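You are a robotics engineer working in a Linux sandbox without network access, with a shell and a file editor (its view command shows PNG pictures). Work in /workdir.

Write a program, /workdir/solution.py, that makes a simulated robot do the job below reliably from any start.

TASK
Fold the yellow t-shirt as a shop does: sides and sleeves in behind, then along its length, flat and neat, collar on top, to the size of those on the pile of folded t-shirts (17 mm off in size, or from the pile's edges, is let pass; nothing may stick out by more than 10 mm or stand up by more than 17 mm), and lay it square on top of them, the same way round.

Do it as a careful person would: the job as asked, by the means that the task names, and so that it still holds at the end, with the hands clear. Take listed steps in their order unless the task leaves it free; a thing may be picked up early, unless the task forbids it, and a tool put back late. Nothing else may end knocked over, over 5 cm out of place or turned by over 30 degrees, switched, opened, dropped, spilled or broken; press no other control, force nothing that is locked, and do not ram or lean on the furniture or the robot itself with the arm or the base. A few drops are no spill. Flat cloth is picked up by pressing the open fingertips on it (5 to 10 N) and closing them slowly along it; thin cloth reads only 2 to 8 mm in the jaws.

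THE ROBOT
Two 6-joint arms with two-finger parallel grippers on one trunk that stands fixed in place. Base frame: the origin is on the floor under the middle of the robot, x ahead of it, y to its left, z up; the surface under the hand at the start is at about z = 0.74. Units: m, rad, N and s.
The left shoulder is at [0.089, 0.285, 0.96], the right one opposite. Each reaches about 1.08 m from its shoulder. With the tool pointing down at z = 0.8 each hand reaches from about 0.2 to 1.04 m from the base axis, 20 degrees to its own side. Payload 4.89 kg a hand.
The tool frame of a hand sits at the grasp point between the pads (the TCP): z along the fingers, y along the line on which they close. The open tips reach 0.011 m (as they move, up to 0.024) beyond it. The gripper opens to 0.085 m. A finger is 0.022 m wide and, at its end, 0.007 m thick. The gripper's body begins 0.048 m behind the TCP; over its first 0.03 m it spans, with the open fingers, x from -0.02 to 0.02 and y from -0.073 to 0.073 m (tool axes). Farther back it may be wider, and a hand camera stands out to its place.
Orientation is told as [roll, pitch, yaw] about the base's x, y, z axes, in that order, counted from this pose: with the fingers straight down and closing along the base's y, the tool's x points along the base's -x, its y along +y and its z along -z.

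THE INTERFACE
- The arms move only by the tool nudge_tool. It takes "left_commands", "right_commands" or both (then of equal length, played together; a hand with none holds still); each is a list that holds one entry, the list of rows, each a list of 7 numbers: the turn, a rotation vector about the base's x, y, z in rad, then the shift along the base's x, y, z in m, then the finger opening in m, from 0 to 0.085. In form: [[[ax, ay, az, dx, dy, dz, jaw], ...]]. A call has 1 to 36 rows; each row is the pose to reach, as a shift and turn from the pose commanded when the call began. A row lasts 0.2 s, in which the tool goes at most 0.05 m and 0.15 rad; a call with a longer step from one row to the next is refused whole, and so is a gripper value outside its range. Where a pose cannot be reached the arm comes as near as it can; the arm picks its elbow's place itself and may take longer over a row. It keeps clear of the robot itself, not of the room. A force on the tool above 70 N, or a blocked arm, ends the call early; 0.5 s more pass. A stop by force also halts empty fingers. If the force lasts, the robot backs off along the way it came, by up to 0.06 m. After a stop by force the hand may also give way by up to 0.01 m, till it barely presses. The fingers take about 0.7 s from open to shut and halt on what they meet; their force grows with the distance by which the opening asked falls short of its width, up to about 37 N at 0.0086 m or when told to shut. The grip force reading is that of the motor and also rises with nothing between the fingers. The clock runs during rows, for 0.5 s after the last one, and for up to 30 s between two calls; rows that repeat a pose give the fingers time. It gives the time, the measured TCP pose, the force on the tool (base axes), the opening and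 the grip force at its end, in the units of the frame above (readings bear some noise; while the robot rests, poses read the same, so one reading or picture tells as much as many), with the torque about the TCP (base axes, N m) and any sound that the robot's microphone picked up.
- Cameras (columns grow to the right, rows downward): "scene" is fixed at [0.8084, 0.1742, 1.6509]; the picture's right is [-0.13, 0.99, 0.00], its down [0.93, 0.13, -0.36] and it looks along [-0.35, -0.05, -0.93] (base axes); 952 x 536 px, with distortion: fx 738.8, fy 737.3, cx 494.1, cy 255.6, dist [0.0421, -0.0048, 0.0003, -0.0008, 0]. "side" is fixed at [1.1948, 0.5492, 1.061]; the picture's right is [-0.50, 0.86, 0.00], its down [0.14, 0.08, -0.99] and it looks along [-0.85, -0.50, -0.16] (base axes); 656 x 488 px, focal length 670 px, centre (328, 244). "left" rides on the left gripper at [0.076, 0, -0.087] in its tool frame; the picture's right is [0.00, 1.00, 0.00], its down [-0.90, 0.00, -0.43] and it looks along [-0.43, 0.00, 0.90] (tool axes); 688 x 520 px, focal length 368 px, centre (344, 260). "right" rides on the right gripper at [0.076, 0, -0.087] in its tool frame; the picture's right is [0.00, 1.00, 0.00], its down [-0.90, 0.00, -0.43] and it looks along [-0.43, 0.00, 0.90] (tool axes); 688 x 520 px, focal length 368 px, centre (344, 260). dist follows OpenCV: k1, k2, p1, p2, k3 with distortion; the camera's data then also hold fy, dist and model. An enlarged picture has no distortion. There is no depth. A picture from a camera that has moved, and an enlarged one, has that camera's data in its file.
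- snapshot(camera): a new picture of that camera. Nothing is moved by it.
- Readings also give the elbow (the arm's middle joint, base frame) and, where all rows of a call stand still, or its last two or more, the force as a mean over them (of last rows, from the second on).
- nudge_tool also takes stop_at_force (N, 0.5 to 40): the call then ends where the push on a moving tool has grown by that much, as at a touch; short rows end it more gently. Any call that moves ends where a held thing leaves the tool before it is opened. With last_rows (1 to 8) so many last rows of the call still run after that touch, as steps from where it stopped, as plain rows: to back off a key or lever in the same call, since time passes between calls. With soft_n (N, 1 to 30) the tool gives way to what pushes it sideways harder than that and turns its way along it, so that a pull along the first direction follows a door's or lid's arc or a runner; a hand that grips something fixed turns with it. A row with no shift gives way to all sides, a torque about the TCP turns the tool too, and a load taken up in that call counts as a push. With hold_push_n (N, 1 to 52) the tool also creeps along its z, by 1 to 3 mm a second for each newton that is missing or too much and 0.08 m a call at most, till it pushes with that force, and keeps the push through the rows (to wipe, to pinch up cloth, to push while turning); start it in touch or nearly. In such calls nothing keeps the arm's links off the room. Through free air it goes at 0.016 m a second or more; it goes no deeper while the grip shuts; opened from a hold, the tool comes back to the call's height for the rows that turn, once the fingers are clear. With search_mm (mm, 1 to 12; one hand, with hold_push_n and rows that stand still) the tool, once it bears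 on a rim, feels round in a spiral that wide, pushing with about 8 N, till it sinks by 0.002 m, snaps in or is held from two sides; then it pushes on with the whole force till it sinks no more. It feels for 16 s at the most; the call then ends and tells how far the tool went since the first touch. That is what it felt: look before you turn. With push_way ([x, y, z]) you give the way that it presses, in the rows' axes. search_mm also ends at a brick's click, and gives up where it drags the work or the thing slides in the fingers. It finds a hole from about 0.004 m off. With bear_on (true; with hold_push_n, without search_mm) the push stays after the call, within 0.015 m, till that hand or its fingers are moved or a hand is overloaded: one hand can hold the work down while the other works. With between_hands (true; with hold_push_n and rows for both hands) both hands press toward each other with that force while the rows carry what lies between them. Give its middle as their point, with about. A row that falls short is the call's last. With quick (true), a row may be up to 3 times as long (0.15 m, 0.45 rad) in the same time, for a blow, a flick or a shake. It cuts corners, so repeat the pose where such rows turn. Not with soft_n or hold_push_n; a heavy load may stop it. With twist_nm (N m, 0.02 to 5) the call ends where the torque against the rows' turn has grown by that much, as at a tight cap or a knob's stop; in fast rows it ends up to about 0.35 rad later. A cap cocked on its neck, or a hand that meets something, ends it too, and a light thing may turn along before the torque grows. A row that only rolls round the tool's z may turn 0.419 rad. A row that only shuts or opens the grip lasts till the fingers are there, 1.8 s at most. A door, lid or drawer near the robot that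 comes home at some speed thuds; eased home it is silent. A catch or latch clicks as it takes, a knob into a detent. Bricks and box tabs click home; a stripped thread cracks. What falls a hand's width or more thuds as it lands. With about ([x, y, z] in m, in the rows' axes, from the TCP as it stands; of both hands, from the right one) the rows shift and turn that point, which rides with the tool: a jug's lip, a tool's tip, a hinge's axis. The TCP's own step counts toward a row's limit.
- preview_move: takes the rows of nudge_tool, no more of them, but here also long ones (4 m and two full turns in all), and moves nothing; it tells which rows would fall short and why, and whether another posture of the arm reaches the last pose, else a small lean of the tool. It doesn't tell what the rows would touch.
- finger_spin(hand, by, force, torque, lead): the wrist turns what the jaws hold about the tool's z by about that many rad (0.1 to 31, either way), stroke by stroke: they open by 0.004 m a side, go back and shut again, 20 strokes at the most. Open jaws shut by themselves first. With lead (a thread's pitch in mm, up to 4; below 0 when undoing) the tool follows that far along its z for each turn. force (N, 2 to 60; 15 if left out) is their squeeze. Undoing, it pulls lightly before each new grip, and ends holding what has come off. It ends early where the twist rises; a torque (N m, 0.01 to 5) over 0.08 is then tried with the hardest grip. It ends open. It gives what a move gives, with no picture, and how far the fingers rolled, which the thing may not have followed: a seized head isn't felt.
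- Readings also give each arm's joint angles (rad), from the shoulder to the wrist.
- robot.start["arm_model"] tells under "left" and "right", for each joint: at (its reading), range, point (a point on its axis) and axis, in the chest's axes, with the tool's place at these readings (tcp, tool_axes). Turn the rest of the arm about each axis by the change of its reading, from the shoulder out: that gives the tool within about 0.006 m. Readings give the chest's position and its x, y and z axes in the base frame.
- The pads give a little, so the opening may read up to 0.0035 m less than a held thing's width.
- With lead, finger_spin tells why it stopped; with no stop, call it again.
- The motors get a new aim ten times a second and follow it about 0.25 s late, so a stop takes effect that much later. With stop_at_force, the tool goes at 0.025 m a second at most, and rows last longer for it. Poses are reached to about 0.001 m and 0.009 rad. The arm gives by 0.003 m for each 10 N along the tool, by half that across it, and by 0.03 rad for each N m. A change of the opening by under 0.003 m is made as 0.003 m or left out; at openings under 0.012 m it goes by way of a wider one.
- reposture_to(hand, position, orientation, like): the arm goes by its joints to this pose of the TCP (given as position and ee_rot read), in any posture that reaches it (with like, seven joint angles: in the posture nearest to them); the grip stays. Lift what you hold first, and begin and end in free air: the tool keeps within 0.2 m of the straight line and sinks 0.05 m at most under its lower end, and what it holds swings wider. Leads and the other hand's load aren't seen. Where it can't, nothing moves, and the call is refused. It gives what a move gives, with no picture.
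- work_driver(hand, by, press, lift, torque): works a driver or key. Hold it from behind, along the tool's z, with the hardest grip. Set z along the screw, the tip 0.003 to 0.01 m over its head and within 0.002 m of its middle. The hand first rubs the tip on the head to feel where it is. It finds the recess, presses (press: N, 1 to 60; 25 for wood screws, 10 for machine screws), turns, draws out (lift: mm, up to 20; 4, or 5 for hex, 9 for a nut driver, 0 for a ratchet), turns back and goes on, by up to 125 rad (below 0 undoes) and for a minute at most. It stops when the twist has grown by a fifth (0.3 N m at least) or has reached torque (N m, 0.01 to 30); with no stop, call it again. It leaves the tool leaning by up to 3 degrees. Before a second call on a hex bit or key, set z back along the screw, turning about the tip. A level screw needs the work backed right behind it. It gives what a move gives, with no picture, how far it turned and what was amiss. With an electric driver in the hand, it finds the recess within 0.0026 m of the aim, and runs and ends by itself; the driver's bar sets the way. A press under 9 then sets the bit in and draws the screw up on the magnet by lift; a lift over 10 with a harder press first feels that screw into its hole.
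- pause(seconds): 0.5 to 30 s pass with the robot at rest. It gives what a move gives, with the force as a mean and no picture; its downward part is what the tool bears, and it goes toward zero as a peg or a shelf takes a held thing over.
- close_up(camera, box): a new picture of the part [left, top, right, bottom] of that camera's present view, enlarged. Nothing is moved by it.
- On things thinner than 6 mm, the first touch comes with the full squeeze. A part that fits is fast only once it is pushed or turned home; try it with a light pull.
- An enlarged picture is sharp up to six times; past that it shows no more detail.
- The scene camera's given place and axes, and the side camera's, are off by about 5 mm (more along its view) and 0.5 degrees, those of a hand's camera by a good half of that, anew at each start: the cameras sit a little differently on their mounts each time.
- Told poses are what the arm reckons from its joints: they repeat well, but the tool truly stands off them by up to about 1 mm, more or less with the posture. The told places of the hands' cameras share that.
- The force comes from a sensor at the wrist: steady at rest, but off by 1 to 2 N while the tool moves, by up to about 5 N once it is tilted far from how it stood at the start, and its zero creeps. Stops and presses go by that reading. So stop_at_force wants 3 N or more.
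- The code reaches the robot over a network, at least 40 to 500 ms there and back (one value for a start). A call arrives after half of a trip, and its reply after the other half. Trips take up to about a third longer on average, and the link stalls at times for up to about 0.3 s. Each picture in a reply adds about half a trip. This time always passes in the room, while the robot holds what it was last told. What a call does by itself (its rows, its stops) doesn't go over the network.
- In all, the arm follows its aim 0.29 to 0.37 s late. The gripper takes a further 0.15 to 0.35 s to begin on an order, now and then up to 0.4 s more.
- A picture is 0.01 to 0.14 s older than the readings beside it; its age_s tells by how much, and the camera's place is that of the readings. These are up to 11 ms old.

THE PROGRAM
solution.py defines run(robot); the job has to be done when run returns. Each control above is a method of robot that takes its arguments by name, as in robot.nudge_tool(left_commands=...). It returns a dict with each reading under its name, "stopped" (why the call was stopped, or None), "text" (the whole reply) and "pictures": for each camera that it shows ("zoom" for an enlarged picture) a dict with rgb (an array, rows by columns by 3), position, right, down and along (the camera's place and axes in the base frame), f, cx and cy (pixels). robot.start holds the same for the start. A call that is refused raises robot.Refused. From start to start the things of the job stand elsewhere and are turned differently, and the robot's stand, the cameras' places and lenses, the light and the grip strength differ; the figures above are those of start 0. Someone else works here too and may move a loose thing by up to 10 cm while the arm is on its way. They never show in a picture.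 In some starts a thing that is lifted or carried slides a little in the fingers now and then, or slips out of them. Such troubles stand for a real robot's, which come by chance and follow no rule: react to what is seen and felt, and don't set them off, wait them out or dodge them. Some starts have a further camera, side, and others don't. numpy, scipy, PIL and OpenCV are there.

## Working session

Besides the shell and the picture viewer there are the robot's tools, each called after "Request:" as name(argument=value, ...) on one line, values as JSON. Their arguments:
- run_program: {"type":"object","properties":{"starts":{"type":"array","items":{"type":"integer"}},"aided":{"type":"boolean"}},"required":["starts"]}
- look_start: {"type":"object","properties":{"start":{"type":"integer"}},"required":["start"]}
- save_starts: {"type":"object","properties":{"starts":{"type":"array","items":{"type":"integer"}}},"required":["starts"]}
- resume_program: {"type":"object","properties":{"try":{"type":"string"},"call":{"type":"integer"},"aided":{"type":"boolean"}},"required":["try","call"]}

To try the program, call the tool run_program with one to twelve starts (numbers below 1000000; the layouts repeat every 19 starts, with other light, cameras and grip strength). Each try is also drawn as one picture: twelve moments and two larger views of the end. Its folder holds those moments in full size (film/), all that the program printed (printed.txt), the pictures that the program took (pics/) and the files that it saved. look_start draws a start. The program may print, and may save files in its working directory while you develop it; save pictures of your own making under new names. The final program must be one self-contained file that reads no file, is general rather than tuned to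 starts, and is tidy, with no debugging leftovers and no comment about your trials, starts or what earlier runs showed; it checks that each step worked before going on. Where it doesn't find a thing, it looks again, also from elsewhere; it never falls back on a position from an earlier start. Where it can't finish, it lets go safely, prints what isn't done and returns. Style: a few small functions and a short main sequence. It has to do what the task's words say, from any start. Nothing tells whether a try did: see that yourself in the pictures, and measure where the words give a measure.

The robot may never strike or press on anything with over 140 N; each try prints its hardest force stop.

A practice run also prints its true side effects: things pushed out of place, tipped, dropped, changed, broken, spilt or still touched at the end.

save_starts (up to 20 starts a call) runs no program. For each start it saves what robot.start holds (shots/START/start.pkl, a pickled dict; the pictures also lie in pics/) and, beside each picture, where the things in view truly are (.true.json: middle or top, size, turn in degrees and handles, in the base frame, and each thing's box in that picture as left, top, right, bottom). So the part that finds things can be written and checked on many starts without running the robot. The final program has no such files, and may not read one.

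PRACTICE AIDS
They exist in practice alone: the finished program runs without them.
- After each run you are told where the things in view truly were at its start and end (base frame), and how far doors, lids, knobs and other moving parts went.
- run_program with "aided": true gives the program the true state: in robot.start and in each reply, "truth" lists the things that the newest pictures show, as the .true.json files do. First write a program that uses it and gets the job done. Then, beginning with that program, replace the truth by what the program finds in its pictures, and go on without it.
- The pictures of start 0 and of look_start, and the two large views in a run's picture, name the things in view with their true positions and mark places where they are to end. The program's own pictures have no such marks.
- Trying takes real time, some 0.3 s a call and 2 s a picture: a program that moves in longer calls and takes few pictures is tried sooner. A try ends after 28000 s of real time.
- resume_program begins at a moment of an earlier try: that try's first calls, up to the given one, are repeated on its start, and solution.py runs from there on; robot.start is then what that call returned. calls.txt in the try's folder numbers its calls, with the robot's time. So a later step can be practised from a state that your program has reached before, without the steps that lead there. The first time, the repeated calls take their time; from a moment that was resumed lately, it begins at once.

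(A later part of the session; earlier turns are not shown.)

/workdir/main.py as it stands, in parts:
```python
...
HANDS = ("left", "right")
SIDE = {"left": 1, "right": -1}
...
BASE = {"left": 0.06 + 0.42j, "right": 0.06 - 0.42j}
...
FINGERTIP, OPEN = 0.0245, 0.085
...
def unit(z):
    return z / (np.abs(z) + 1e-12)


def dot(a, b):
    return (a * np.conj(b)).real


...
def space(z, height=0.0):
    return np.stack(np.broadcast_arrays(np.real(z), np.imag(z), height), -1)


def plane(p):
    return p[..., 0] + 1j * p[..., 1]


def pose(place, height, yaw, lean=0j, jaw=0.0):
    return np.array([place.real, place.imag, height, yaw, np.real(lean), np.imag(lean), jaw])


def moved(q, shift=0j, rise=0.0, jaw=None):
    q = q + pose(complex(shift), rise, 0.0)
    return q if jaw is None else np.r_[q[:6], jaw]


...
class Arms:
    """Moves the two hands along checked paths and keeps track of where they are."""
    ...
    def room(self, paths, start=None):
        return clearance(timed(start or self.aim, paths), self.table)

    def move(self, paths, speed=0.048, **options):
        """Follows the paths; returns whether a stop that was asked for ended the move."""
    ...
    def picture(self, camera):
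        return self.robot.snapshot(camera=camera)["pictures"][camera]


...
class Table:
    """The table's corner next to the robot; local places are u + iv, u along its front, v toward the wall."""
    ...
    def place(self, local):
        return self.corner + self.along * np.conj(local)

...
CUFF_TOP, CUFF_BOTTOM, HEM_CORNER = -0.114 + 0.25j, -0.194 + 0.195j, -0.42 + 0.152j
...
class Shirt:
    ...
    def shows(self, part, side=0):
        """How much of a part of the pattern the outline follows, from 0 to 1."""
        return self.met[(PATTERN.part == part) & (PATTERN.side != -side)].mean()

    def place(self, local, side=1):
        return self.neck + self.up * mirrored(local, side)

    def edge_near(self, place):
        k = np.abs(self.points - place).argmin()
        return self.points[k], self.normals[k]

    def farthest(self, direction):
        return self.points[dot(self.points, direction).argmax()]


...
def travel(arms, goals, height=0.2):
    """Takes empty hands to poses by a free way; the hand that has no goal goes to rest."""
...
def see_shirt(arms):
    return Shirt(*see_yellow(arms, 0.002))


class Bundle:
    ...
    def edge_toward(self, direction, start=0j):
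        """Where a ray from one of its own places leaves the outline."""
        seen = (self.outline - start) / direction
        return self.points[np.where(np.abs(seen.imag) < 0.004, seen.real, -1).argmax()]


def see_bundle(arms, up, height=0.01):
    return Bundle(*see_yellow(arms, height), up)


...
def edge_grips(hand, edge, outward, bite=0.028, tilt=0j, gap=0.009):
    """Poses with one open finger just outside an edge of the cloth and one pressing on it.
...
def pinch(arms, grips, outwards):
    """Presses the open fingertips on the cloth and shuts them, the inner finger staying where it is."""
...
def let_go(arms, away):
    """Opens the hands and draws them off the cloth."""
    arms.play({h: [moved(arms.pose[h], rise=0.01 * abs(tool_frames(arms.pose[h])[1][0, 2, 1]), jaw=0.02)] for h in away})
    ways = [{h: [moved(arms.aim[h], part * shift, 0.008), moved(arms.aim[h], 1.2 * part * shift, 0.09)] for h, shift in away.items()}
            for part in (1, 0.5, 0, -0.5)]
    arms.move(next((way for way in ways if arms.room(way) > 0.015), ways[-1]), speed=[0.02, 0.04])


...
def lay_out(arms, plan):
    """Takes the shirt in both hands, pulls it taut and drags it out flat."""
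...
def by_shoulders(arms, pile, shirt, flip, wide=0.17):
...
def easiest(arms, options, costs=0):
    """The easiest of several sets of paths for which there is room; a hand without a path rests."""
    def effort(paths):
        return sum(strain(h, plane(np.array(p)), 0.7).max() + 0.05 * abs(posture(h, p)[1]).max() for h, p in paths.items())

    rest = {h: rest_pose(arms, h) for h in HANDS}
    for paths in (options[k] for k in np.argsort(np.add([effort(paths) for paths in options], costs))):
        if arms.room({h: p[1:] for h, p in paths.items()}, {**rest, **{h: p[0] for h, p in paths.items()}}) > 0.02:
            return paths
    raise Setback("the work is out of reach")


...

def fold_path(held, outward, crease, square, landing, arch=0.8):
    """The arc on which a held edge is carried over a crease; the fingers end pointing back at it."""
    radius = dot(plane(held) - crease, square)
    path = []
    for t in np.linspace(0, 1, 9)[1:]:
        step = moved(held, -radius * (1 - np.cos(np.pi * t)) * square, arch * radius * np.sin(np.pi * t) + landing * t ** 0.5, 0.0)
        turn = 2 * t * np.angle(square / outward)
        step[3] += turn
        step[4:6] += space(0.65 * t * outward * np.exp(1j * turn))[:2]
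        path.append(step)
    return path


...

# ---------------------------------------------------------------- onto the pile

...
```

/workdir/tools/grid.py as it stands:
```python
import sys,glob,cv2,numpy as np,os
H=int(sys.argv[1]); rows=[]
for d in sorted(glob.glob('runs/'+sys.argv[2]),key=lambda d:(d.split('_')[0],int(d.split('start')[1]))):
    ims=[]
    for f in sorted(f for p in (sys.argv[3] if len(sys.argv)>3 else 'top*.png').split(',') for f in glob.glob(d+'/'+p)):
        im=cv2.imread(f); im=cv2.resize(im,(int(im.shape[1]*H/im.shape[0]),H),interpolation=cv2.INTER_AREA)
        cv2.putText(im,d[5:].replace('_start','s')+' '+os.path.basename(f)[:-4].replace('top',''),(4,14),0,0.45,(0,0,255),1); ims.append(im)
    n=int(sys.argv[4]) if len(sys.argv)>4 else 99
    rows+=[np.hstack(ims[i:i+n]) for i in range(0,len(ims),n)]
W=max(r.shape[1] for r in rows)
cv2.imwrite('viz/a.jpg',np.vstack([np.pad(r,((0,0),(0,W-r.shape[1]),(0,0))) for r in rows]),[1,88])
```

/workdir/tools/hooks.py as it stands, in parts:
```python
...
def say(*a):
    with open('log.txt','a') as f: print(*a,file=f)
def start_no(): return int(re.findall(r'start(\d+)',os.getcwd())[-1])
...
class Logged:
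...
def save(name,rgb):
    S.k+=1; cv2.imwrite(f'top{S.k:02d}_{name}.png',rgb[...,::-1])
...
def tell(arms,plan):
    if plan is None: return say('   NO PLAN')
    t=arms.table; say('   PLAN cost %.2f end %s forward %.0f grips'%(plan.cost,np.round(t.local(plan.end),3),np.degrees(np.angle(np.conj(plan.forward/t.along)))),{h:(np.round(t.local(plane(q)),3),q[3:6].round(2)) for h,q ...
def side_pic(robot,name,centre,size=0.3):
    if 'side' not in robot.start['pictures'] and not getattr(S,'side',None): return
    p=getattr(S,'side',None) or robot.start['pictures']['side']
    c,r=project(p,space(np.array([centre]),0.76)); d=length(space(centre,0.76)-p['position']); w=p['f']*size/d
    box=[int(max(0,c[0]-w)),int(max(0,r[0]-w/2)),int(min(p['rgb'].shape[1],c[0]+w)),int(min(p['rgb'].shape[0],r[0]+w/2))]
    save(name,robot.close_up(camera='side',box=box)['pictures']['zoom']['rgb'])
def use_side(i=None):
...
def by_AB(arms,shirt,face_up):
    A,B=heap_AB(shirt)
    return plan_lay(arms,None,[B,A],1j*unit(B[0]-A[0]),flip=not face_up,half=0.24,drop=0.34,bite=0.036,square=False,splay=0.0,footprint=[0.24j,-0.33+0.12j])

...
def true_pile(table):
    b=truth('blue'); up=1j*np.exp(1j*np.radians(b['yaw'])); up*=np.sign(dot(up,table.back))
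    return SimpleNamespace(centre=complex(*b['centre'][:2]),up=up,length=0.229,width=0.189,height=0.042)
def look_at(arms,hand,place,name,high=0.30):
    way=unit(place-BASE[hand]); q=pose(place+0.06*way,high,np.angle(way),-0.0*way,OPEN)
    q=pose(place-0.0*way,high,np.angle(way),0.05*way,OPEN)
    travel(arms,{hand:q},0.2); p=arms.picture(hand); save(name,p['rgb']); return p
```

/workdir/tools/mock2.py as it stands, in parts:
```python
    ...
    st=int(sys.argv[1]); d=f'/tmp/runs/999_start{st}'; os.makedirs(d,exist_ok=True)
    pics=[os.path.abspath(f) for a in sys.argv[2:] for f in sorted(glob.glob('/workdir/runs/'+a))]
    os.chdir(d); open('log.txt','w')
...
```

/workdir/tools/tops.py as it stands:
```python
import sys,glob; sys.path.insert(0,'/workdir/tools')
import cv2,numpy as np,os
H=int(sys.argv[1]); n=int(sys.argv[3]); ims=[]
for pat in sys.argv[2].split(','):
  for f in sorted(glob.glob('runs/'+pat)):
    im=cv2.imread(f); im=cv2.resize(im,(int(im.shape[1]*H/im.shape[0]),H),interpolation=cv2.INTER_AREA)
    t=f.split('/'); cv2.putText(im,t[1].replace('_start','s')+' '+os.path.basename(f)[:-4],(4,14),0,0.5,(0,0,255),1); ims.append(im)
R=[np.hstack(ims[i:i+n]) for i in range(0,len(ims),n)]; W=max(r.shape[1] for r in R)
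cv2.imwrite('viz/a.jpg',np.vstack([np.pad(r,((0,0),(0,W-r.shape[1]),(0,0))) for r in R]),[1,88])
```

Request:
run_program(starts=[0,19,38,1,14,15], aided=true)

```text
start 0: the program ran to its end; ended at 182 s after 72 calls; force stops 0; side effects: none; picture: runs/018_start0/film.png
truly, at the start (base frame, m): yellow t-shirt middle [0.686, 0.063, 0.766], its own corners (two of the hem, then the upper outer ends) [[0.696, 0.046, 0.741], [0.706, 0.113, 0.741], [0.712, 0.154, 0.745], [0.691, -0.036, 0.741]], the middle of its top edge [0.759, 0.152, 0.741], 24% lying open; folded blue t-shirt middle [0.931, 0.26, 0.771], turned -137.0 degrees
truly, at the end (base frame, m): yellow t-shirt middle [0.95, 0.232, 0.799], its own corners (two of the hem, then the upper outer ends) [[0.874, 0.311, 0.791], [0.967, 0.177, 0.783], [1.02, 0.203, 0.794], [1.046, 0.201, 0.753]], the middle of its top edge [0.997, 0.134, 0.787], 29% lying open; folded blue t-shirt middle [0.931, 0.26, 0.771], turned -137.0 degrees; needle case middle [1.093, 0.47, 0.768], turned 45.0 degrees; cotton reel middle [1.025, 0.522, 0.758], turned 45.0 degrees; felt pincushion middle [1.192, 0.442, 0.758], turned -149.0 degrees; plastic bobbin middle [0.977, 0.574, 0.746], turned 45.0 degrees

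start 19: the program ran to its end; ended at 144 s after 72 calls; force stops 0; side effects: none; picture: runs/018_start19/film.png
truly, at the start (base frame, m): yellow t-shirt middle [0.686, 0.063, 0.766], its own corners (two of the hem, then the upper outer ends) [[0.696, 0.046, 0.741], [0.706, 0.113, 0.741], [0.712, 0.154, 0.745], [0.691, -0.036, 0.741]], the middle of its top edge [0.759, 0.152, 0.741], 24% lying open; folded blue t-shirt middle [0.931, 0.26, 0.771], turned -137.0 degrees; folded green t-shirt middle [0.939, 0.254, 0.75], turned -140.0 degrees
truly, at the end (base frame, m): yellow t-shirt middle [0.955, 0.22, 0.796], its own corners (two of the hem, then the upper outer ends) [[0.853, 0.304, 0.797], [0.96, 0.177, 0.783], [1.02, 0.191, 0.789], [1.063, 0.139, 0.756]], the middle of its top edge [1.028, 0.172, 0.761], 26% lying open; folded blue t-shirt middle [0.931, 0.26, 0.771], turned -137.0 degrees; folded green t-shirt middle [0.939, 0.254, 0.75], turned -140.0 degrees; needle case middle [1.093, 0.47, 0.768], turned 45.0 degrees; cotton reel middle [1.025, 0.522, 0.758], turned 45.0 degrees; felt pincushion middle [1.192, 0.442, 0.758], turned -149.0 degrees

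start 38: the program ran to its end; ended at 176 s after 78 calls; force stops 0; side effects: none; picture: runs/018_start38/film.png
truly, at the start (base frame, m): yellow t-shirt middle [0.686, 0.063, 0.766], its own corners (two of the hem, then the upper outer ends) [[0.696, 0.046, 0.741], [0.706, 0.113, 0.741], [0.712, 0.154, 0.745], [0.691, -0.036, 0.741]], the middle of its top edge [0.759, 0.152, 0.741], 24% lying open; folded blue t-shirt middle [0.931, 0.26, 0.771], turned -137.0 degrees
truly, at the end (base frame, m): yellow t-shirt middle [0.701, 0.019, 0.752], its own corners (two of the hem, then the upper outer ends) [[0.671, -0.011, 0.752], [0.617, 0.0, 0.754], [0.717, 0.034, 0.744], [0.761, 0.072, 0.761]], the middle of its top edge [0.851, 0.072, 0.742], 42% lying open

start 1: the program crashed; ended at 150 s after 72 calls; force stops 0; side effects: none; picture: runs/018_start1/film.png
truly, at the start (base frame, m): yellow t-shirt middle [0.739, 0.079, 0.766], its own corners (two of the hem, then the upper outer ends) [[0.742, 0.06, 0.741], [0.776, 0.118, 0.741], [0.797, 0.155, 0.745], [0.707, -0.015, 0.741]], the middle of its top edge [0.839, 0.135, 0.741], 24% lying open; folded blue t-shirt middle [0.946, 0.327, 0.771], turned -128.0 degrees
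truly, at the end (base frame, m): yellow t-shirt middle [0.976, 0.298, 0.795], its own corners (two of the hem, then the upper outer ends) [[1.003, 0.315, 0.799], [0.884, 0.386, 0.791], [1.05, 0.278, 0.789], [1.105, 0.314, 0.741]], the middle of its top edge [1.025, 0.209, 0.765], 29% lying open; folded blue t-shirt middle [0.946, 0.327, 0.771], turned -128.0 degrees; folded green t-shirt middle [0.961, 0.325, 0.75], turned -131.0 degrees; cotton reel middle [1.06, 0.487, 0.758], turned 45.0 degrees; needle case middle [1.128, 0.435, 0.768], turned 45.0 degrees; plastic bobbin middle [1.013, 0.539, 0.746], turned 45.0 degrees; cotton reel middle [1.101, 0.528, 0.758], turned 45.0 degrees; brass thimble middle [1.163, 0.484, 0.751], turned 45.0 degrees; plastic bobbin middle [1.052, 0.578, 0.746], turned 45.0 degrees; felt pincushion middle [1.227, 0.406, 0.758], turned -149.0 degrees; cotton reel middle [1.138, 0.573, 0.758], turned 45.0 degrees
Traceback (most recent call last):
  File "solution.py", line 23, in run
    look_at(arms,'left',pile.centre,'pile'); side_pic(robot,'side',pile.centre,0.2)
                                             ~~~~~~~~^^^^^^^^^^^^^^^^^^^^^^^^^^^^^^
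  File "/workdir/tools/hooks.py", line 55, in side_pic
    save(name,robot.close_up(camera='side',box=box)['pictures']['zoom']['rgb'])
              ~~~~~~~~~~~~~~^^^^^^^^^^^^^^^^^^^^^^^
  File "/workdir/tools/hooks.py", line 29, in call
    r=getattr(s.r,name)(**kw); S.n+=1; keep(r); t=truth('yellow')
Refused: 490 is not a number from 0 to 488

start 14: the program ran to its end; ended at 155 s after 72 calls; force stops 0; side effects: none; picture: runs/018_start14/film.png
truly, at the start (base frame, m): yellow t-shirt middle [0.572, 0.233, 0.766], its own corners (two of the hem, then the upper outer ends) [[0.582, 0.217, 0.741], [0.589, 0.284, 0.741], [0.592, 0.326, 0.745], [0.582, 0.134, 0.741]], the middle of its top edge [0.64, 0.326, 0.741], 24% lying open; folded blue t-shirt middle [0.863, 0.312, 0.771], turned -148.0 degrees
truly, at the end (base frame, m): yellow t-shirt middle [0.872, 0.286, 0.798], its own corners (two of the hem, then the upper outer ends) [[0.781, 0.336, 0.791], [0.852, 0.177, 0.755], [0.916, 0.268, 0.792], [1.003, 0.243, 0.741]], the middle of its top edge [0.9, 0.216, 0.783], 31% lying open; folded blue t-shirt middle [0.863, 0.312, 0.771], turned -148.0 degrees; folded green t-shirt middle [0.869, 0.304, 0.75], turned -151.0 degrees; needle case middle [1.022, 0.541, 0.768], turned 45.0 degrees; cotton reel middle [0.954, 0.593, 0.758], turned 45.0 degrees

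start 15: the program ran to its end; ended at 195 s after 84 calls; force stops 0; side effects: none; picture: runs/018_start15/film.png
truly, at the start (base frame, m): yellow t-shirt middle [0.617, 0.132, 0.766], its own corners (two of the hem, then the upper outer ends) [[0.622, 0.114, 0.741], [0.649, 0.176, 0.741], [0.665, 0.214, 0.745], [0.597, 0.035, 0.741]], the middle of its top edge [0.71, 0.2, 0.741], 24% lying open; folded blue t-shirt middle [0.882, 0.325, 0.771], turned -151.0 degrees; folded green t-shirt middle [0.889, 0.318, 0.75], turned -153.0 degrees
truly, at the end (base frame, m): yellow t-shirt middle [0.895, 0.314, 0.798], its own corners (two of the hem, then the upper outer ends) [[1.03, 0.313, 0.742], [0.866, 0.197, 0.775], [0.955, 0.315, 0.806], [0.9, 0.261, 0.792]], the middle of its top edge [0.933, 0.238, 0.783], 30% lying open; folded blue t-shirt middle [0.882, 0.325, 0.771], turned -151.0 degrees; folded green t-shirt middle [0.889, 0.318, 0.75], turned -153.0 degrees; cotton reel middle [1.025, 0.522, 0.758], turned 45.0 degrees; needle case middle [1.093, 0.47, 0.768], turned 45.0 degrees; plastic bobbin middle [0.977, 0.574, 0.746], turned 45.0 degrees; cotton reel middle [1.066, 0.563, 0.758], turned 45.0 degrees; brass thimble middle [1.128, 0.519, 0.751], turned 45.0 degrees
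```

```bash
cd /workdir; python3 tools/grid.py 230 '018_*' 'top*.png' 12; python3 -c "
import cv2; print(cv2.imread('viz/a.jpg').shape)"; grep -v "^\[" runs/018_start0/log.txt | grep -v "   K " | cut -c1-220
```

```text
(1380, 3177, 3)
begin Sat Dec 26 04:33:23 2026
   SHIRT area 0.034 up False score 99 {'neck': (0.77, 0.52), 'shoulder': (0.48, 0.67), 'sleeve': (0.0, 0.03), 'cuff': (0.0, 0.0), 'armpit': (0.0, 0.0), 'side': (0.0, 0.0), 'hem': (0.0, 0.0)}
   PLAN cost 0.02 end (0.405+0.305j) forward 20 grips {'left': (np.complex128(0.359+0.145j), array([ 0.59,  0.01, -0.05])), 'right': (np.complex128(0.269+0.341j), array([ 0.27, -0.02,  0.05]))}
   SHIRT area 0.103 up True score 226 {'neck': (0.9, 0.93), 'shoulder': (0.74, 0.95), 'sleeve': (0.2, 0.98), 'cuff': (0.0, 0.91), 'armpit': (0.0, 0.6), 'side': (0.0, 0.28), 'hem': (0.0, 0.26)}
   PLAN cost 0.25 end (0.405+0.305j) forward 10 grips {'left': (np.complex128(0.131+0.194j), array([-0.81,  0.04,  0.03])), 'right': (np.complex128(0.261+0.455j), array([ 0.25, -0.01,  0.05]))}
   SHIRT area 0.139 up False score 320 {'neck': (0.99, 0.92), 'shoulder': (0.98, 0.87), 'sleeve': (0.89, 0.78), 'cuff': (0.68, 0.87), 'armpit': (0.47, 0.79), 'side': (0.8, 0.22), 'hem': (0.53, 0.56)}
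   BUNDLE 0.412 x 0.258 extent [-0.222 -0.199  0.161]
   BUNDLE 0.413 x 0.210 extent [-0.222 -0.16   0.138]
   BUNDLE 0.236 x 0.195 extent [-0.12  -0.118  0.119]
```

View /workdir/viz/a.jpg

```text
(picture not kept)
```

```bash
cd /workdir
python3 tools/tops.py 520 '018_start0/top04*,018_start0/top05*,018_start14/top04*,018_start14/top05*,018_start38/top06*,018_start0/top09*' 3; grep -n "fold_side\|see_shirt" runs/018_start0/log.txt | head -30 | cut -c1-200
```

```text
3:[2] snapshot {'camera': 'right'} survey<see_yellow<see_shirt
6:[4] snapshot {'camera': 'right'} survey<see_yellow<see_shirt
19:[14] snapshot {'camera': 'right'} survey<see_yellow<see_shirt
22:[16] snapshot {'camera': 'right'} survey<see_yellow<see_shirt
35:[26] snapshot {'camera': 'right'} survey<see_yellow<see_shirt
38:[28] snapshot {'camera': 'right'} survey<see_yellow<see_shirt
42:[30 t=84.3 w=796] pinch<fold<fold_side | l [0.6025, 0.1819, 0.764] F[-0.7, -0.1, 3.2] j0.0368 
43:[31 t=86.6 w=816] pinch<fold<fold_side | l [0.6192, 0.1766, 0.7659] F[-1.5, 0.0, 6.1] j0.0048 
44:[32 t=91.0 w=864] fold<fold_side | l [0.7157, -0.006, 0.7764] F[0.5, 1.0, 0.3] j0.0043 
45:[33 t=93.0 w=886] let_go<fold<fold_side | l [0.7158, -0.0058, 0.7832] F[0.6, 0.9, -0.1] j0.0204 
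46:[34 t=94.8 w=905] let_go<fold<fold_side | l [0.7095, -0.0473, 0.8722] F[0.4, 0.7, 0.1] j0.0204 
55:[40 t=109.5 w=936] pinch<fold<fold_side | r [0.8157, -0.1819, 0.764] F[-0.3, -0.4, 3.2] j0.0372 
56:[41 t=111.8 w=959] pinch<fold<fold_side | r [0.8167, -0.1631, 0.7663] F[1.2, -1.3, 3.7] j0.0024 
57:[42 t=115.1 w=1004] fold<fold_side | r [0.7046, 0.0083, 0.777] F[2.7, -0.5, 1.5] j0.0024 
58:[43 t=117.0 w=1026] let_go<fold<fold_side | r [0.7045, 0.0082, 0.7827] F[2.3, -0.2, 1.1] j0.0204 
59:[44 t=118.9 w=1044] let_go<fold<fold_side | r [0.6662, 0.0257, 0.8733] F[2.2, -0.6, 0.9] j0.0204 
```

View /workdir/viz/a.jpg

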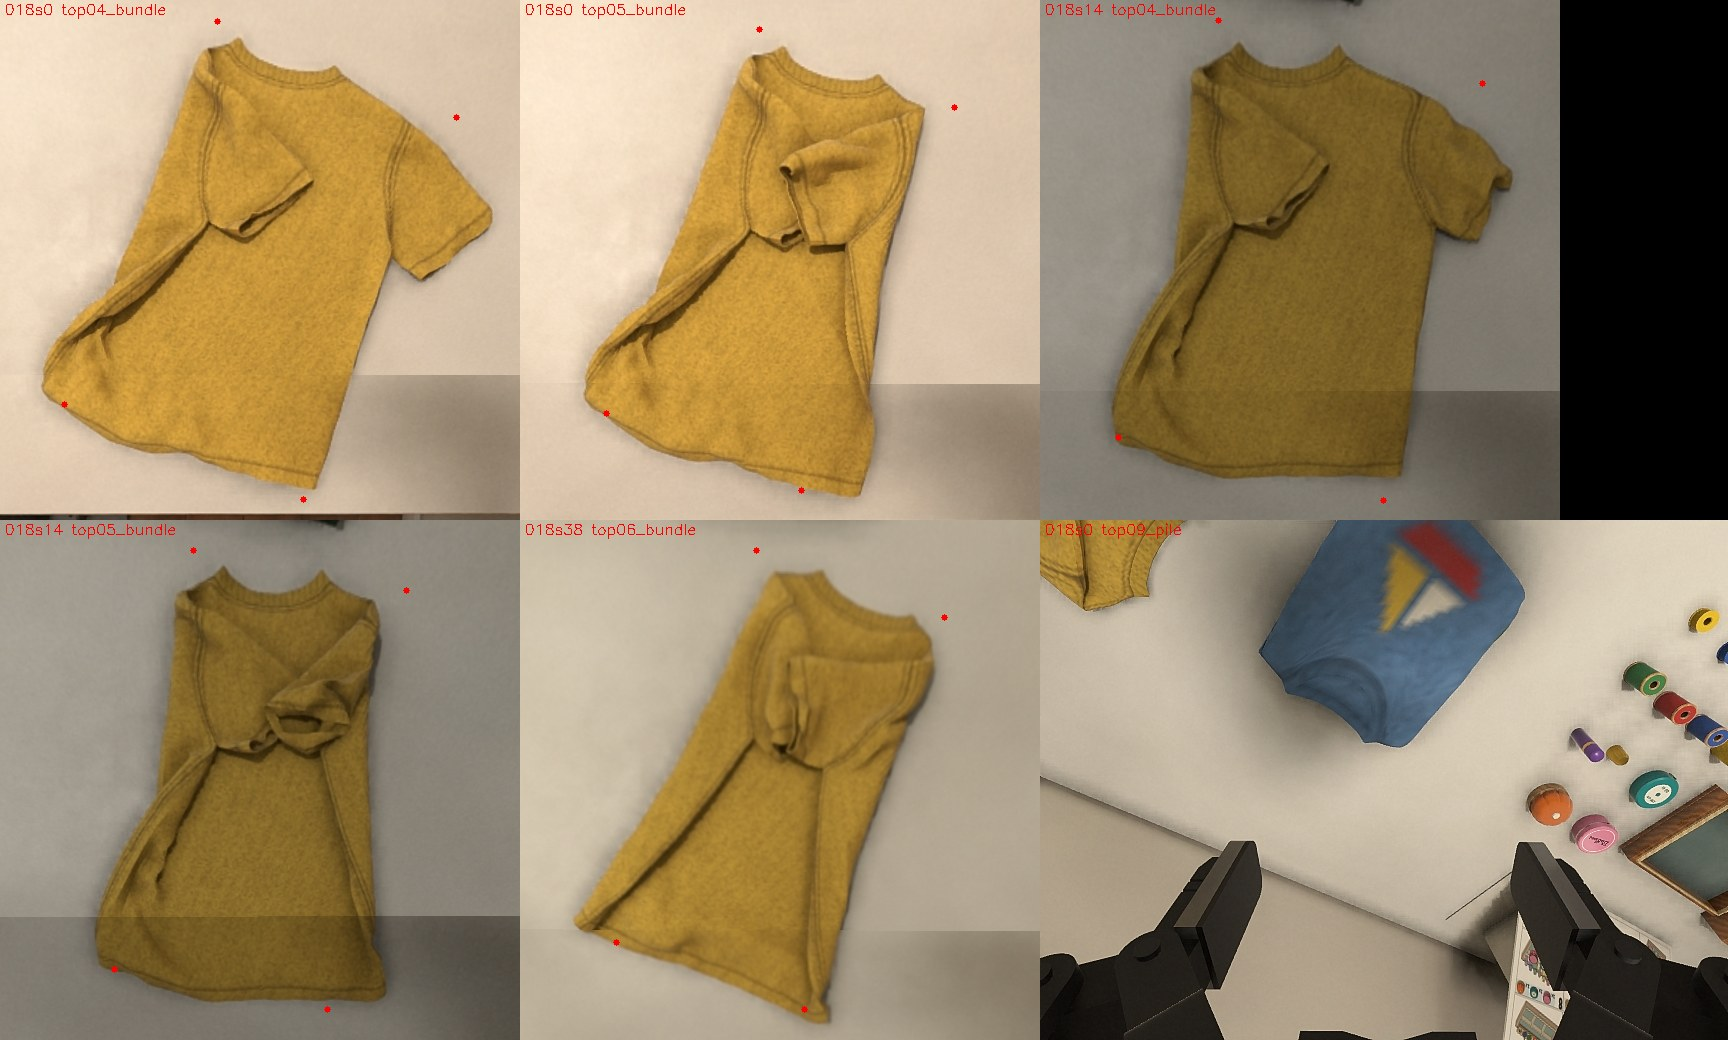

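```bash
cd /workdir; cp main.py tools/main_v18.py; python3 - <<'E'
s=open('main.py').read()
a=s.index('def fold_path('); b=s.index('# ---------------------------------------------------------------- onto the pile')
s=s[:a]+'''def fold_path(held, outward, crease, square, landing, arch):
    """The arc on which a held edge is carried over a crease; the fingers end pointing back at it."""
    radius = dot(plane(held) - crease, square)
    path = []
    for t in np.linspace(0, 1, 9)[1:]:
        step = moved(held, -radius * (1 - np.cos(np.pi * t)) * square, arch * radius * np.sin(np.pi * t) + landing * t ** 0.5, 0.0)
        turn = 2 * t * np.angle(square / outward)
        step[3] += turn
        step[4:6] += space(0.65 * t * outward * np.exp(1j * turn))[:2]
        path.append(step)
    return path


def fold(arms, edges, crease, square, landing, arch=0.8, bite=0.028):
    """Takes two edges (place, outward normal) and folds them over a crease that runs square to a direction."""
    options, outwards = [], []
    for pair in (edges, edges[::-1]):
        edge = dict(zip(HANDS, pair))
        line = edge["left"][0] - edge["right"][0]
        tilt = np.clip(3 * (0.15 - abs(line) / 2), 0, 0.25) * unit(line)
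        for grips in product(*(edge_grips(h, *edge[h], bite, -SIDE[h] * tilt) for h in HANDS)):
            options.append({h: [q] + fold_path(q, edge[h][1], crease, square, landing, arch) for h, q in zip(HANDS, grips)})
            outwards.append({h: edge[h][1] for h in HANDS})
    best = easiest(arms, options)
    outward = outwards[best]
    pinch(arms, {h: path[0] for h, path in options[best].items()}, outward)
    arms.move({h: fold_path(arms.pose[h], outward[h], crease, square, landing, arch) for h in HANDS}, speed=0.04)
    let_go(arms, {h: -0.035 * square ** 2 / outward[h] for h in HANDS})


def fold_side(arms, shirt, side, at_shoulder, at_hem):
    corners = {s: shirt.farthest(shirt.up * (-1 + 0.8j * s)) for s in (1, -1)}
    hem = (corners[1] + corners[-1]) / 2
    up = unit(shirt.neck - hem)
    crease = shirt.neck + up * (-0.026 + 1j * side * at_shoulder)
    square = 1j * side * unit(crease - hem - 1j * side * up * at_hem)
    k = np.abs(shirt.points - shirt.place(0.45 * CUFF_TOP + 0.55 * CUFF_BOTTOM, side)).argmin()
    facing = shirt.normals[np.arange(k - 12, k + 13) % len(shirt.points)].mean()
    cuff = shirt.points[k], square * np.exp(1j * np.clip(np.angle(facing / square), -0.7, 0.7))
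    fold(arms, [cuff, (shirt.edge_near(corners[side] + 0.02 * up + 0.004 * square)[0], square)], crease + 0.004 * square, square, 0.016)


def fold_top_over(arms, strip, long, arch):
    edges = [(strip.edge_toward(1, 0.076j * side), strip.up) for side in (1, -1)]
    fold(arms, edges, strip.place(strip.length / 2 - long - 0.012), strip.up, 0.025, arch, bite=0.036)


def fold_hem_up(arms, strip, long, arch):
    edges = [(strip.edge_toward(-1, 0.058j * side), -strip.up) for side in (1, -1)]
    fold(arms, edges, strip.place(strip.length / 2 - long - 0.012), -strip.up, 0.025, arch, bite=0.032)


'''+s[b:]
s=s.replace('''    for paths in (options[k] for k in np.argsort(np.add([effort(paths) for paths in options], costs))):
        if arms.room({h: p[1:] for h, p in paths.items()}, {**rest, **{h: p[0] for h, p in paths.items()}}) > 0.02:
            return paths
''','''    for k in np.argsort(np.add([effort(paths) for paths in options], costs)):
        if arms.room({h: p[1:] for h, p in options[k].items()}, {**rest, **{h: p[0] for h, p in options[k].items()}}) > 0.02:
            return k
''').replace('"""The easiest of several sets of paths for which there is room; a hand without a path rests."""','"""Which of several sets of paths is the easiest that has room; a hand without a path rests."""')
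open('main.py','w').write(s)
h=open('tools/hooks.py').read()
h=h.replace("""    if 'side' not in robot.start['pictures'] and not getattr(S,'side',None): return
""","""    if 'side' not in robot.start['pictures'] and not getattr(S,'side',None): return
    try: _side_pic(robot,name,centre,size)
    except robot.Refused: pass
def _side_pic(robot,name,centre,size):
""")
h+='''
def oblique(arms,hand,place,name,dist=0.22,high=0.10):
    way=unit(place-BASE[hand]); q=pose(place-dist*0.45*way,high,np.angle(way),0.75*way,OPEN)
    try: travel(arms,{hand:q},0.2)
    except Setback as e: return say('   no oblique',e)
    p=arms.picture(hand); save(name,p['rgb'][:340]); return p
'''
open('tools/hooks.py','w').write(h)
E
cat > solution.py <<'E'
import sys; sys.path.insert(0,'/workdir/tools')
from hooks import *
V={0:(.103,.085,'top',.5),19:(.103,.075,'hem',.8),38:(.105,.065,'top',.85),1:(.103,.075,'top',.65),14:(.103,.08,'hem',.8),15:(.103,.07,'top',.4)}
def flip(arms,b):
    edges=[(b.edge_toward(-1,0.068j*s),-b.up) for s in (1,-1)]; options=[]
    def path(q,tilt):
        return [moved(q,0,0.05,0),moved(q,-0.02*b.up,0.235,0),moved(q,0.0*b.up,0.2,0),
                moved(q,0.12*b.up,0.09,0)+pose(0j,0,0,-0.4*b.up),moved(q,0.19*b.up,0.022,0)+pose(0j,0,0,-0.65*b.up)]
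    for pair in (edges,edges[::-1]):
        e=dict(zip(HANDS,pair)); t=0.25*unit(e['left'][0]-e['right'][0])
        for g in product(*(edge_grips(h,*e[h],0.036,-SIDE[h]*t,0.012) for h in HANDS)):
            options.append({h:[q]+path(q,t) for h,q in zip(HANDS,g)})
    o=options[main.easiest(arms,options)]
    pinch(arms,{h:p[0] for h,p in o.items()},{h:-b.up for h in HANDS})
    arms.move({h:path(arms.pose[h],0) for h in HANDS},0.04); let_go(arms,{h:0.035*b.up for h in HANDS})
def drag(arms,b,pile,high=0.06):
    way=arms.table.along; edge=b.edge_toward(-1); options=[]
    end=pile.centre+0.06*way
    def path(q):
        turn=np.angle(way/-b.up); T=pose(0j,0,turn)
        at=lambda z,h: moved(q,z-plane(q),h,0)+T
        return [moved(q,0,0.02,0),at(end-0.24*way,high),at(end-0.14*way,high+0.01),at(end-0.05*way,high),at(end,0.046)]
    for q in edge_grips('left',edge,-b.up,0.036,0j,0.012): options.append({'left':[q]+path(q)})
    o=options[main.easiest(arms,options)]
    pinch(arms,{'left':o['left'][0]},{'left':-b.up}); p=path(arms.pose['left'])
    arms.move({'left':p[:3]},0.03); side_pic(arms.robot,'side',pile.centre-0.1*way,0.25)
    arms.move({'left':p[3:]},0.03); let_go(arms,{'left':0.01*way})
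def run(robot):
    robot=Logged(robot); top,hem,how,arch=V[start_no()]
    arms=Arms(robot,Table([robot.start['pictures'][c] for c in ('scene','left','right')]))
    pile=true_pile(arms.table)
    try:
        plan=by_AB(arms,see_shirt(arms),True); tell(arms,plan); lay_out(arms,plan)
        for k in range(4):
            shirt=see_shirt(arms)
            if k and not shirt.face_up and shirt.area>0.125 and min(shirt.shows('neck',s) for s in (1,-1))>0.5: break
            if k==3: return
            plan=by_shoulders(arms,None,shirt,True,.17); tell(arms,plan)
            if plan is None: return
            lay_out(arms,plan)
        for side in (1,-1):
            fold_side(arms,shirt,side,top,hem); strip=see_bundle(arms,shirt.up)
        if how=='top':
            fold_top_over(arms,strip,0.232,arch); bundle=see_bundle(arms,-strip.up,0.015)
        else:
            fold_hem_up(arms,strip,0.232,arch); bundle=see_bundle(arms,strip.up,0.015)
            flip(arms,bundle); bundle=see_bundle(arms,-bundle.up,0.015)
        oblique(arms,'left',bundle.centre,'obl')
        drag(arms,bundle,pile)
        look_at(arms,'left',pile.centre,'pile'); oblique(arms,'left',pile.centre,'obl')
    except Setback as e:
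        say('SETBACK',e,arms.reading['text'])
        if any(arms.pose[h][6]==0 for h in HANDS): let_go(arms,{h:0j for h in HANDS})
        see_shirt(arms)
E
ls runs/018_start0/pics | head -30; for s in 0 19 1 14; do python3 tools/mock2.py $s "018_start$s/pics/*right.png" | tail -12; done
```

```text
000_left.json
000_left.png
000_right.json
000_right.png
000_scene.json
000_scene.png
000_side.json
000_side.png
002_right.json
002_right.png
005_right.json
005_right.png
020_right.json
020_right.png
022_right.json
022_right.png
036_right.json
036_right.png
038_right.json
038_right.png
049_right.json
049_right.png
051_right.json
051_right.png
062_right.json
062_right.png
064_right.json
064_right.png
065_zoom.json
065_zoom.png
begin Sat Dec 26 05:02:17 2026
   SHIRT area 0.027 up False score 95 {'neck': (0.5, 0.86), 'shoulder': (0.55, 0.43), 'sleeve': (0.05, 0.0), 'cuff': (0.0, 0.0), 'armpit': (0.0, 0.0), 'side': (0.0, 0.0), 'hem': (0.0, 0.0)}
   PLAN cost 0.02 end (0.405+0.29j) forward 20 grips {'left': (np.complex128(0.358+0.139j), array([ 0.63,  0.01, -0.05])), 'right': (np.complex128(0.268+0.336j), array([ 0.31, -0.02,  0.05]))}
   SHIRT area 0.034 up False score 99 {'neck': (0.77, 0.52), 'shoulder': (0.48, 0.67), 'sleeve': (0.0, 0.03), 'cuff': (0.0, 0.0), 'armpit': (0.0, 0.0), 'side': (0.0, 0.0), 'hem': (0.0, 0.0)}
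   PLAN cost 3.84 end (0.12+0.26j) forward -165 grips {'left': (np.complex128(0.466+0.219j), array([-1.33, -0.03, -0.08])), 'right': (np.complex128(0.259+0.34j), array([-2.39,  0.01,  0.08]))}
   SHIRT area 0.126 up True score 149 {'neck': (0.91, 0.64), 'shoulder': (0.71, 0.0), 'sleeve': (0.16, 0.0), 'cuff': (0.0, 0.89), 'armpit': (0.0, 0.79), 'side': (0.0, 0.62), 'hem': (0.0, 0.24)}
   PLAN cost 0.33 end (0.39+0.305j) forward 5 grips {'left': (np.complex128(0.069+0.182j), array([-0.83,  0.04,  0.03])), 'right': (np.complex128(0.261+0.455j), array([ 0.23, -0.01,  0.05]))}
   SHIRT area 0.138 up False score 318 {'neck': (0.99, 0.92), 'shoulder': (0.98, 0.88), 'sleeve': (0.9, 0.79), 'cuff': (0.68, 0.87), 'armpit': (0.48, 0.79), 'side': (0.73, 0.2), 'hem': (0.51, 0.54)}
   BUNDLE 0.412 x 0.254 extent [-0.222 -0.201  0.159]
   BUNDLE 0.341 x 0.201 extent [-0.222 -0.134  0.13 ]
   BUNDLE 0.222 x 0.182 extent [-0.182 -0.132  0.154]
clock 157.4
right_position: [0.5459, -0.1284, 1.0736]
right_ee_rot: [0.0, 0.0, 0.0]
right_force: [0.0, 0.0, 0.0]
right_ft_torque: [0.0, 0.0, 0.0]
right_gripper_width: 0.0853
right_finger_force: 0.1
right_joint angles: [0.302, 0.152, 0.0, 1.585, 1.737, 1.571, 0.302]
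right_elbow: [0.1188, -0.3939, 1.3799]
chest position: [-0.0001, 0.0001, 0.9599]
chest axes: [[1.0, -0.0002, 0.0], [0.0002, 1.0, 0.0], [0.0, 0.0, 1.0]]
   SHIRT area 0.035 up False score 112 {'neck': (0.0, 0.76), 'shoulder': (0.0, 0.82), 'sleeve': (0.0, 0.91), 'cuff': (0.0, 0.53), 'armpit': (0.0, 0.42), 'side': (0.0, 0.0), 'hem': (0.0, 0.0)}
clock 113.1
begin Sat Dec 26 05:02:32 2026
   SHIRT area 0.012 up False score 88 {'neck': (0.83, 0.39), 'shoulder': (0.57, 0.41), 'sleeve': (0.0, 0.0), 'cuff': (0.0, 0.0), 'armpit': (0.0, 0.0), 'side': (0.0, 0.0), 'hem': (0.0, 0.0)}
   PLAN cost 0.07 end (0.405+0.305j) forward 25 grips {'left': (np.complex128(0.435+0.14j), array([-0.6 ,  0.02, -0.07])), 'right': (np.complex128(0.29+0.282j), array([0.05, 0.01, 0.05]))}
   SHIRT area 0.033 up False score 100 {'neck': (0.93, 0.96), 'shoulder': (0.41, 0.33), 'sleeve': (0.0, 0.0), 'cuff': (0.0, 0.0), 'armpit': (0.0, 0.0), 'side': (0.0, 0.0), 'hem': (0.0, 0.0)}
   PLAN cost 0.85 end (0.285+0.41j) forward 75 grips {'left': (np.complex128(0.498+0.278j), array([-0.62, -0.13,  0.03])), 'right': (np.complex128(0.373+0.129j), array([0.44, 0.13, 0.01]))}
   SHIRT area 0.115 up True score 166 {'neck': (0.9, 0.49), 'shoulder': (0.94, 0.0), 'sleeve': (0.38, 0.54), 'cuff': (0.0, 0.89), 'armpit': (0.0, 0.78), 'side': (0.0, 0.12), 'hem': (0.0, 0.42)}
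   PLAN cost 0.18 end (0.405+0.29j) forward 15 grips {'left': (np.complex128(0.145+0.156j), array([-0.97,  0.04,  0.03])), 'right': (np.complex128(0.252+0.49j), array([ 0.09, -0.  ,  0.05]))}
   SHIRT area 0.132 up False score 260 {'neck': (0.9, 0.79), 'shoulder': (0.91, 0.91), 'sleeve': (0.92, 0.24), 'cuff': (0.62, 0.0), 'armpit': (0.54, 0.0), 'side': (0.66, 0.08), 'hem': (0.61, 0.72)}
   BUNDLE 0.418 x 0.256 extent [-0.22  -0.162  0.153]
   BUNDLE 0.371 x 0.204 extent [-0.24  -0.143  0.119]
   BUNDLE 0.200 x 0.144 extent [-0.17  -0.103  0.177]
clock 153.4
right_position: [0.557, -0.0638, 1.0749]
right_ee_rot: [0.002, 0.0, 0.002]
right_force: [0.0, 0.0, 0.0]
right_ft_torque: [0.0, 0.0, 0.0]
right_gripper_width: 0.0852
right_finger_force: 0.1
right_joint angles: [0.4, 0.258, 0.0, 1.452, 1.71, 1.569, 0.4]
right_elbow: [0.1573, -0.3711, 1.3709]
chest position: [-0.0001, -0.0, 0.9601]
chest axes: [[1.0, -0.0002, 0.0], [0.0002, 1.0, 0.0], [0.0, 0.0, 1.0]]
   SHIRT area 0.032 up False score 113 {'neck': (0.0, 0.7), 'shoulder': (0.0, 0.82), 'sleeve': (0.0, 0.95), 'cuff': (0.0, 0.64), 'armpit': (0.0, 0.33), 'side': (0.0, 0.0), 'hem': (0.0, 0.0)}
clock 111.8
```

```bash
cd /workdir; sed -i "s#for f in sorted(glob.glob('/workdir/runs/'+a))\]#for f in sorted(glob.glob('/workdir/runs/'+a)) if '/000_' not in f]#; s#grep -v \"   K \" | cut -c1-250#grep -v \"   K \" | grep -v \"^right_\\\\|^left_\\\\|^chest\\\\|^clock\" | cut -c1-250#" tools/mock2.py; for s in 0 19 1 14 15 38; do python3 tools/mock2.py $s "018_start$s/pics/*right.png" | grep -v "SHIRT\|PLAN"; done
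```

```text
begin Sat Dec 26 05:02:51 2026
   BUNDLE 0.412 x 0.258 extent [-0.222 -0.199  0.161]
   BUNDLE 0.413 x 0.210 extent [-0.222 -0.16   0.138]
   BUNDLE 0.225 x 0.195 extent [-0.126 -0.119  0.118]
clock 128.0
begin Sat Dec 26 05:02:56 2026
   BUNDLE 0.421 x 0.256 extent [-0.225 -0.162  0.162]
   BUNDLE 0.424 x 0.211 extent [-0.225 -0.158  0.136]
   WHY ['left', 'right'] ({'left': {'span': 0.725, 'roll': 1.04, 'wall': 0.343, 'table': 0.074}, 'right': {'span': 0.797, 'roll': 1.29, 'wall': 0.117, 'table': 0.101}}, -0.019, [6, 10, 9])
   WHY ['left', 'right'] ({'left': {'span': 0.725, 'roll': 1.04, 'wall': 0.343, 'table': 0.074}, 'right': {'span': 0.797, 'roll': 2.04, 'wall': 0.117, 'table': 0.093}}, 0.003, [7, 10, 10])
   WHY ['left', 'right'] ({'left': {'span': 0.725, 'roll': 2.8, 'wall': 0.321, 'table': 0.082}, 'right': {'span': 0.797, 'roll': 1.29, 'wall': 0.117, 'table': 0.101}}, -0.038, [6, 9, 9])
   WHY ['left', 'right'] ({'left': {'span': 0.725, 'roll': 2.8, 'wall': 0.321, 'table': 0.082}, 'right': {'span': 0.797, 'roll': 2.04, 'wall': 0.117, 'table': 0.093}}, -0.018, [7, 9, 10])
   WHY ['left', 'right'] ({'left': {'span': 0.797, 'roll': 0.8, 'wall': 0.229, 'table': 0.098}, 'right': {'span': 0.797, 'roll': 1.61, 'wall': 0.299, 'table': 0.096}}, -0.083, [6, 15, 8])
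   WHY ['left', 'right'] ({'left': {'span': 0.797, 'roll': 0.8, 'wall': 0.229, 'table': 0.098}, 'right': {'span': 0.797, 'roll': 1.57, 'wall': 0.299, 'table': 0.104}}, -0.083, [6, 15, 8])
   WHY ['left', 'right'] ({'left': {'span': 0.797, 'roll': 2.88, 'wall': 0.208, 'table': 0.098}, 'right': {'span': 0.797, 'roll': 1.61, 'wall': 0.299, 'table': 0.096}}, -0.083, [6, 15, 8])
   WHY ['left', 'right'] ({'left': {'span': 0.797, 'roll': 2.88, 'wall': 0.208, 'table': 0.098}, 'right': {'span': 0.797, 'roll': 1.57, 'wall': 0.299, 'table': 0.104}}, -0.083, [6, 15, 8])
SETBACK the work is out of reach clock: 0.0
clock 88.2
begin Sat Dec 26 05:03:01 2026
   BUNDLE 0.418 x 0.263 extent [-0.22  -0.158  0.154]
   BUNDLE 0.415 x 0.206 extent [-0.214 -0.134  0.151]
   WHY ['left', 'right'] ({'left': {'span': 0.66, 'roll': 0.96, 'wall': 0.395, 'table': 0.074}, 'right': {'span': 0.773, 'roll': 1.29, 'wall': 0.286, 'table': 0.03}}, -0.022, [0, 10, 6])
   WHY ['left', 'right'] ({'left': {'span': 0.66, 'roll': 0.96, 'wall': 0.395, 'table': 0.074}, 'right': {'span': 0.773, 'roll': 2.02, 'wall': 0.268, 'table': 0.045}}, -0.022, [0, 10, 6])
   WHY ['left', 'right'] ({'left': {'span': 0.66, 'roll': 2.82, 'wall': 0.374, 'table': 0.082}, 'right': {'span': 0.773, 'roll': 1.29, 'wall': 0.286, 'table': 0.03}}, -0.035, [0, 9, 6])
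   WHY ['left', 'right'] ({'left': {'span': 0.66, 'roll': 2.82, 'wall': 0.374, 'table': 0.082}, 'right': {'span': 0.773, 'roll': 2.02, 'wall': 0.268, 'table': 0.045}}, -0.035, [0, 9, 6])
   WHY ['left', 'right'] ({'left': {'span': 0.783, 'roll': 0.81, 'wall': 0.251, 'table': 0.08}, 'right': {'span': 0.773, 'roll': 1.37, 'wall': 0.236, 'table': 0.046}}, -0.071, [0, 8, 8])
   WHY ['left', 'right'] ({'left': {'span': 0.783, 'roll': 0.81, 'wall': 0.251, 'table': 0.08}, 'right': {'span': 0.773, 'roll': 1.81, 'wall': 0.236, 'table': 0.059}}, -0.071, [0, 8, 8])
   WHY ['left', 'right'] ({'left': {'span': 0.783, 'roll': 2.89, 'wall': 0.229, 'table': 0.084}, 'right': {'span': 0.773, 'roll': 1.37, 'wall': 0.236, 'table': 0.046}}, -0.071, [0, 8, 8])
   WHY ['left', 'right'] ({'left': {'span': 0.783, 'roll': 2.89, 'wall': 0.229, 'table': 0.084}, 'right': {'span': 0.773, 'roll': 1.81, 'wall': 0.236, 'table': 0.059}}, -0.071, [0, 8, 8])
SETBACK the work is out of reach clock: 0.0
clock 91.2
begin Sat Dec 26 05:03:05 2026
   BUNDLE 0.429 x 0.272 extent [-0.229 -0.186  0.149]
   BUNDLE 0.427 x 0.217 extent [-0.226 -0.161  0.133]
   WHY ['left', 'right'] ({'left': {'span': 0.625, 'roll': 1.14, 'wall': 0.375, 'table': 0.074}, 'right': {'span': 0.797, 'roll': 1.36, 'wall': 0.111, 'table': 0.098}}, -0.02, [6, 10, 9])
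   WHY ['left', 'right'] ({'left': {'span': 0.625, 'roll': 1.14, 'wall': 0.375, 'table': 0.074}, 'right': {'span': 0.797, 'roll': 1.88, 'wall': 0.111, 'table': 0.089}}, 0.003, [6, 10, 10])
   WHY ['left', 'right'] ({'left': {'span': 0.625, 'roll': 2.78, 'wall': 0.352, 'table': 0.081}, 'right': {'span': 0.797, 'roll': 1.36, 'wall': 0.111, 'table': 0.098}}, -0.042, [6, 9, 9])
   WHY ['left', 'right'] ({'left': {'span': 0.625, 'roll': 2.78, 'wall': 0.352, 'table': 0.081}, 'right': {'span': 0.797, 'roll': 1.88, 'wall': 0.111, 'table': 0.089}}, -0.02, [6, 9, 10])
   WHY ['left', 'right'] ({'left': {'span': 0.796, 'roll': 0.86, 'wall': 0.196, 'table': 0.084}, 'right': {'span': 0.797, 'roll': 1.5, 'wall': 0.3, 'table': 0.108}}, -0.088, [6, 12, 14])
   WHY ['left', 'right'] ({'left': {'span': 0.796, 'roll': 0.86, 'wall': 0.196, 'table': 0.084}, 'right': {'span': 0.797, 'roll': 1.74, 'wall': 0.3, 'table': 0.102}}, -0.088, [6, 12, 14])
   WHY ['left', 'right'] ({'left': {'span': 0.796, 'roll': 2.89, 'wall': 0.196, 'table': 0.077}, 'right': {'span': 0.797, 'roll': 1.5, 'wall': 0.3, 'table': 0.108}}, -0.088, [6, 12, 14])
   WHY ['left', 'right'] ({'left': {'span': 0.796, 'roll': 2.89, 'wall': 0.196, 'table': 0.077}, 'right': {'span': 0.797, 'roll': 1.74, 'wall': 0.3, 'table': 0.102}}, -0.088, [6, 12, 14])
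SETBACK the work is out of reach clock: 0.0
clock 87.2
begin Sat Dec 26 05:03:09 2026
   BUNDLE 0.423 x 0.277 extent [-0.23  -0.179  0.161]
   BUNDLE 0.424 x 0.196 extent [-0.218 -0.162  0.136]
   BUNDLE 0.222 x 0.185 extent [-0.127 -0.108  0.109]
clock 147.8
begin Sat Dec 26 05:03:14 2026
   BUNDLE 0.415 x 0.264 extent [-0.244 -0.182  0.166]
   BUNDLE 0.416 x 0.199 extent [-0.216 -0.123  0.146]
   WHY ['left', 'right'] ({'left': {'span': 0.632, 'roll': 0.98, 'wall': 0.387, 'table': 0.074}, 'right': {'span': 0.778, 'roll': 1.32, 'wall': 0.262, 'table': 0.036}}, -0.016, [0, 10, 6])
   WHY ['left', 'right'] ({'left': {'span': 0.632, 'roll': 0.98, 'wall': 0.387, 'table': 0.074}, 'right': {'span': 0.778, 'roll': 1.95, 'wall': 0.252, 'table': 0.05}}, -0.016, [0, 10, 6])
   WHY ['left', 'right'] ({'left': {'span': 0.632, 'roll': 2.83, 'wall': 0.365, 'table': 0.082}, 'right': {'span': 0.778, 'roll': 1.32, 'wall': 0.262, 'table': 0.036}}, -0.031, [0, 9, 6])
   WHY ['left', 'right'] ({'left': {'span': 0.632, 'roll': 2.83, 'wall': 0.365, 'table': 0.082}, 'right': {'span': 0.778, 'roll': 1.95, 'wall': 0.252, 'table': 0.05}}, -0.031, [0, 9, 6])
   WHY ['left', 'right'] ({'left': {'span': 0.787, 'roll': 0.8, 'wall': 0.223, 'table': 0.084}, 'right': {'span': 0.778, 'roll': 1.33, 'wall': 0.228, 'table': 0.051}}, -0.091, [9, 11, 8])
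   WHY ['left', 'right'] ({'left': {'span': 0.787, 'roll': 0.8, 'wall': 0.223, 'table': 0.084}, 'right': {'span': 0.778, 'roll': 1.89, 'wall': 0.228, 'table': 0.063}}, -0.091, [9, 11, 8])
   WHY ['left', 'right'] ({'left': {'span': 0.787, 'roll': 2.97, 'wall': 0.201, 'table': 0.084}, 'right': {'span': 0.778, 'roll': 1.33, 'wall': 0.228, 'table': 0.051}}, -0.091, [9, 11, 8])
   WHY ['left', 'right'] ({'left': {'span': 0.787, 'roll': 2.97, 'wall': 0.201, 'table': 0.084}, 'right': {'span': 0.778, 'roll': 1.89, 'wall': 0.228, 'table': 0.063}}, -0.091, [9, 11, 8])
SETBACK the work is out of reach clock: 0.0
clock 114.8
```

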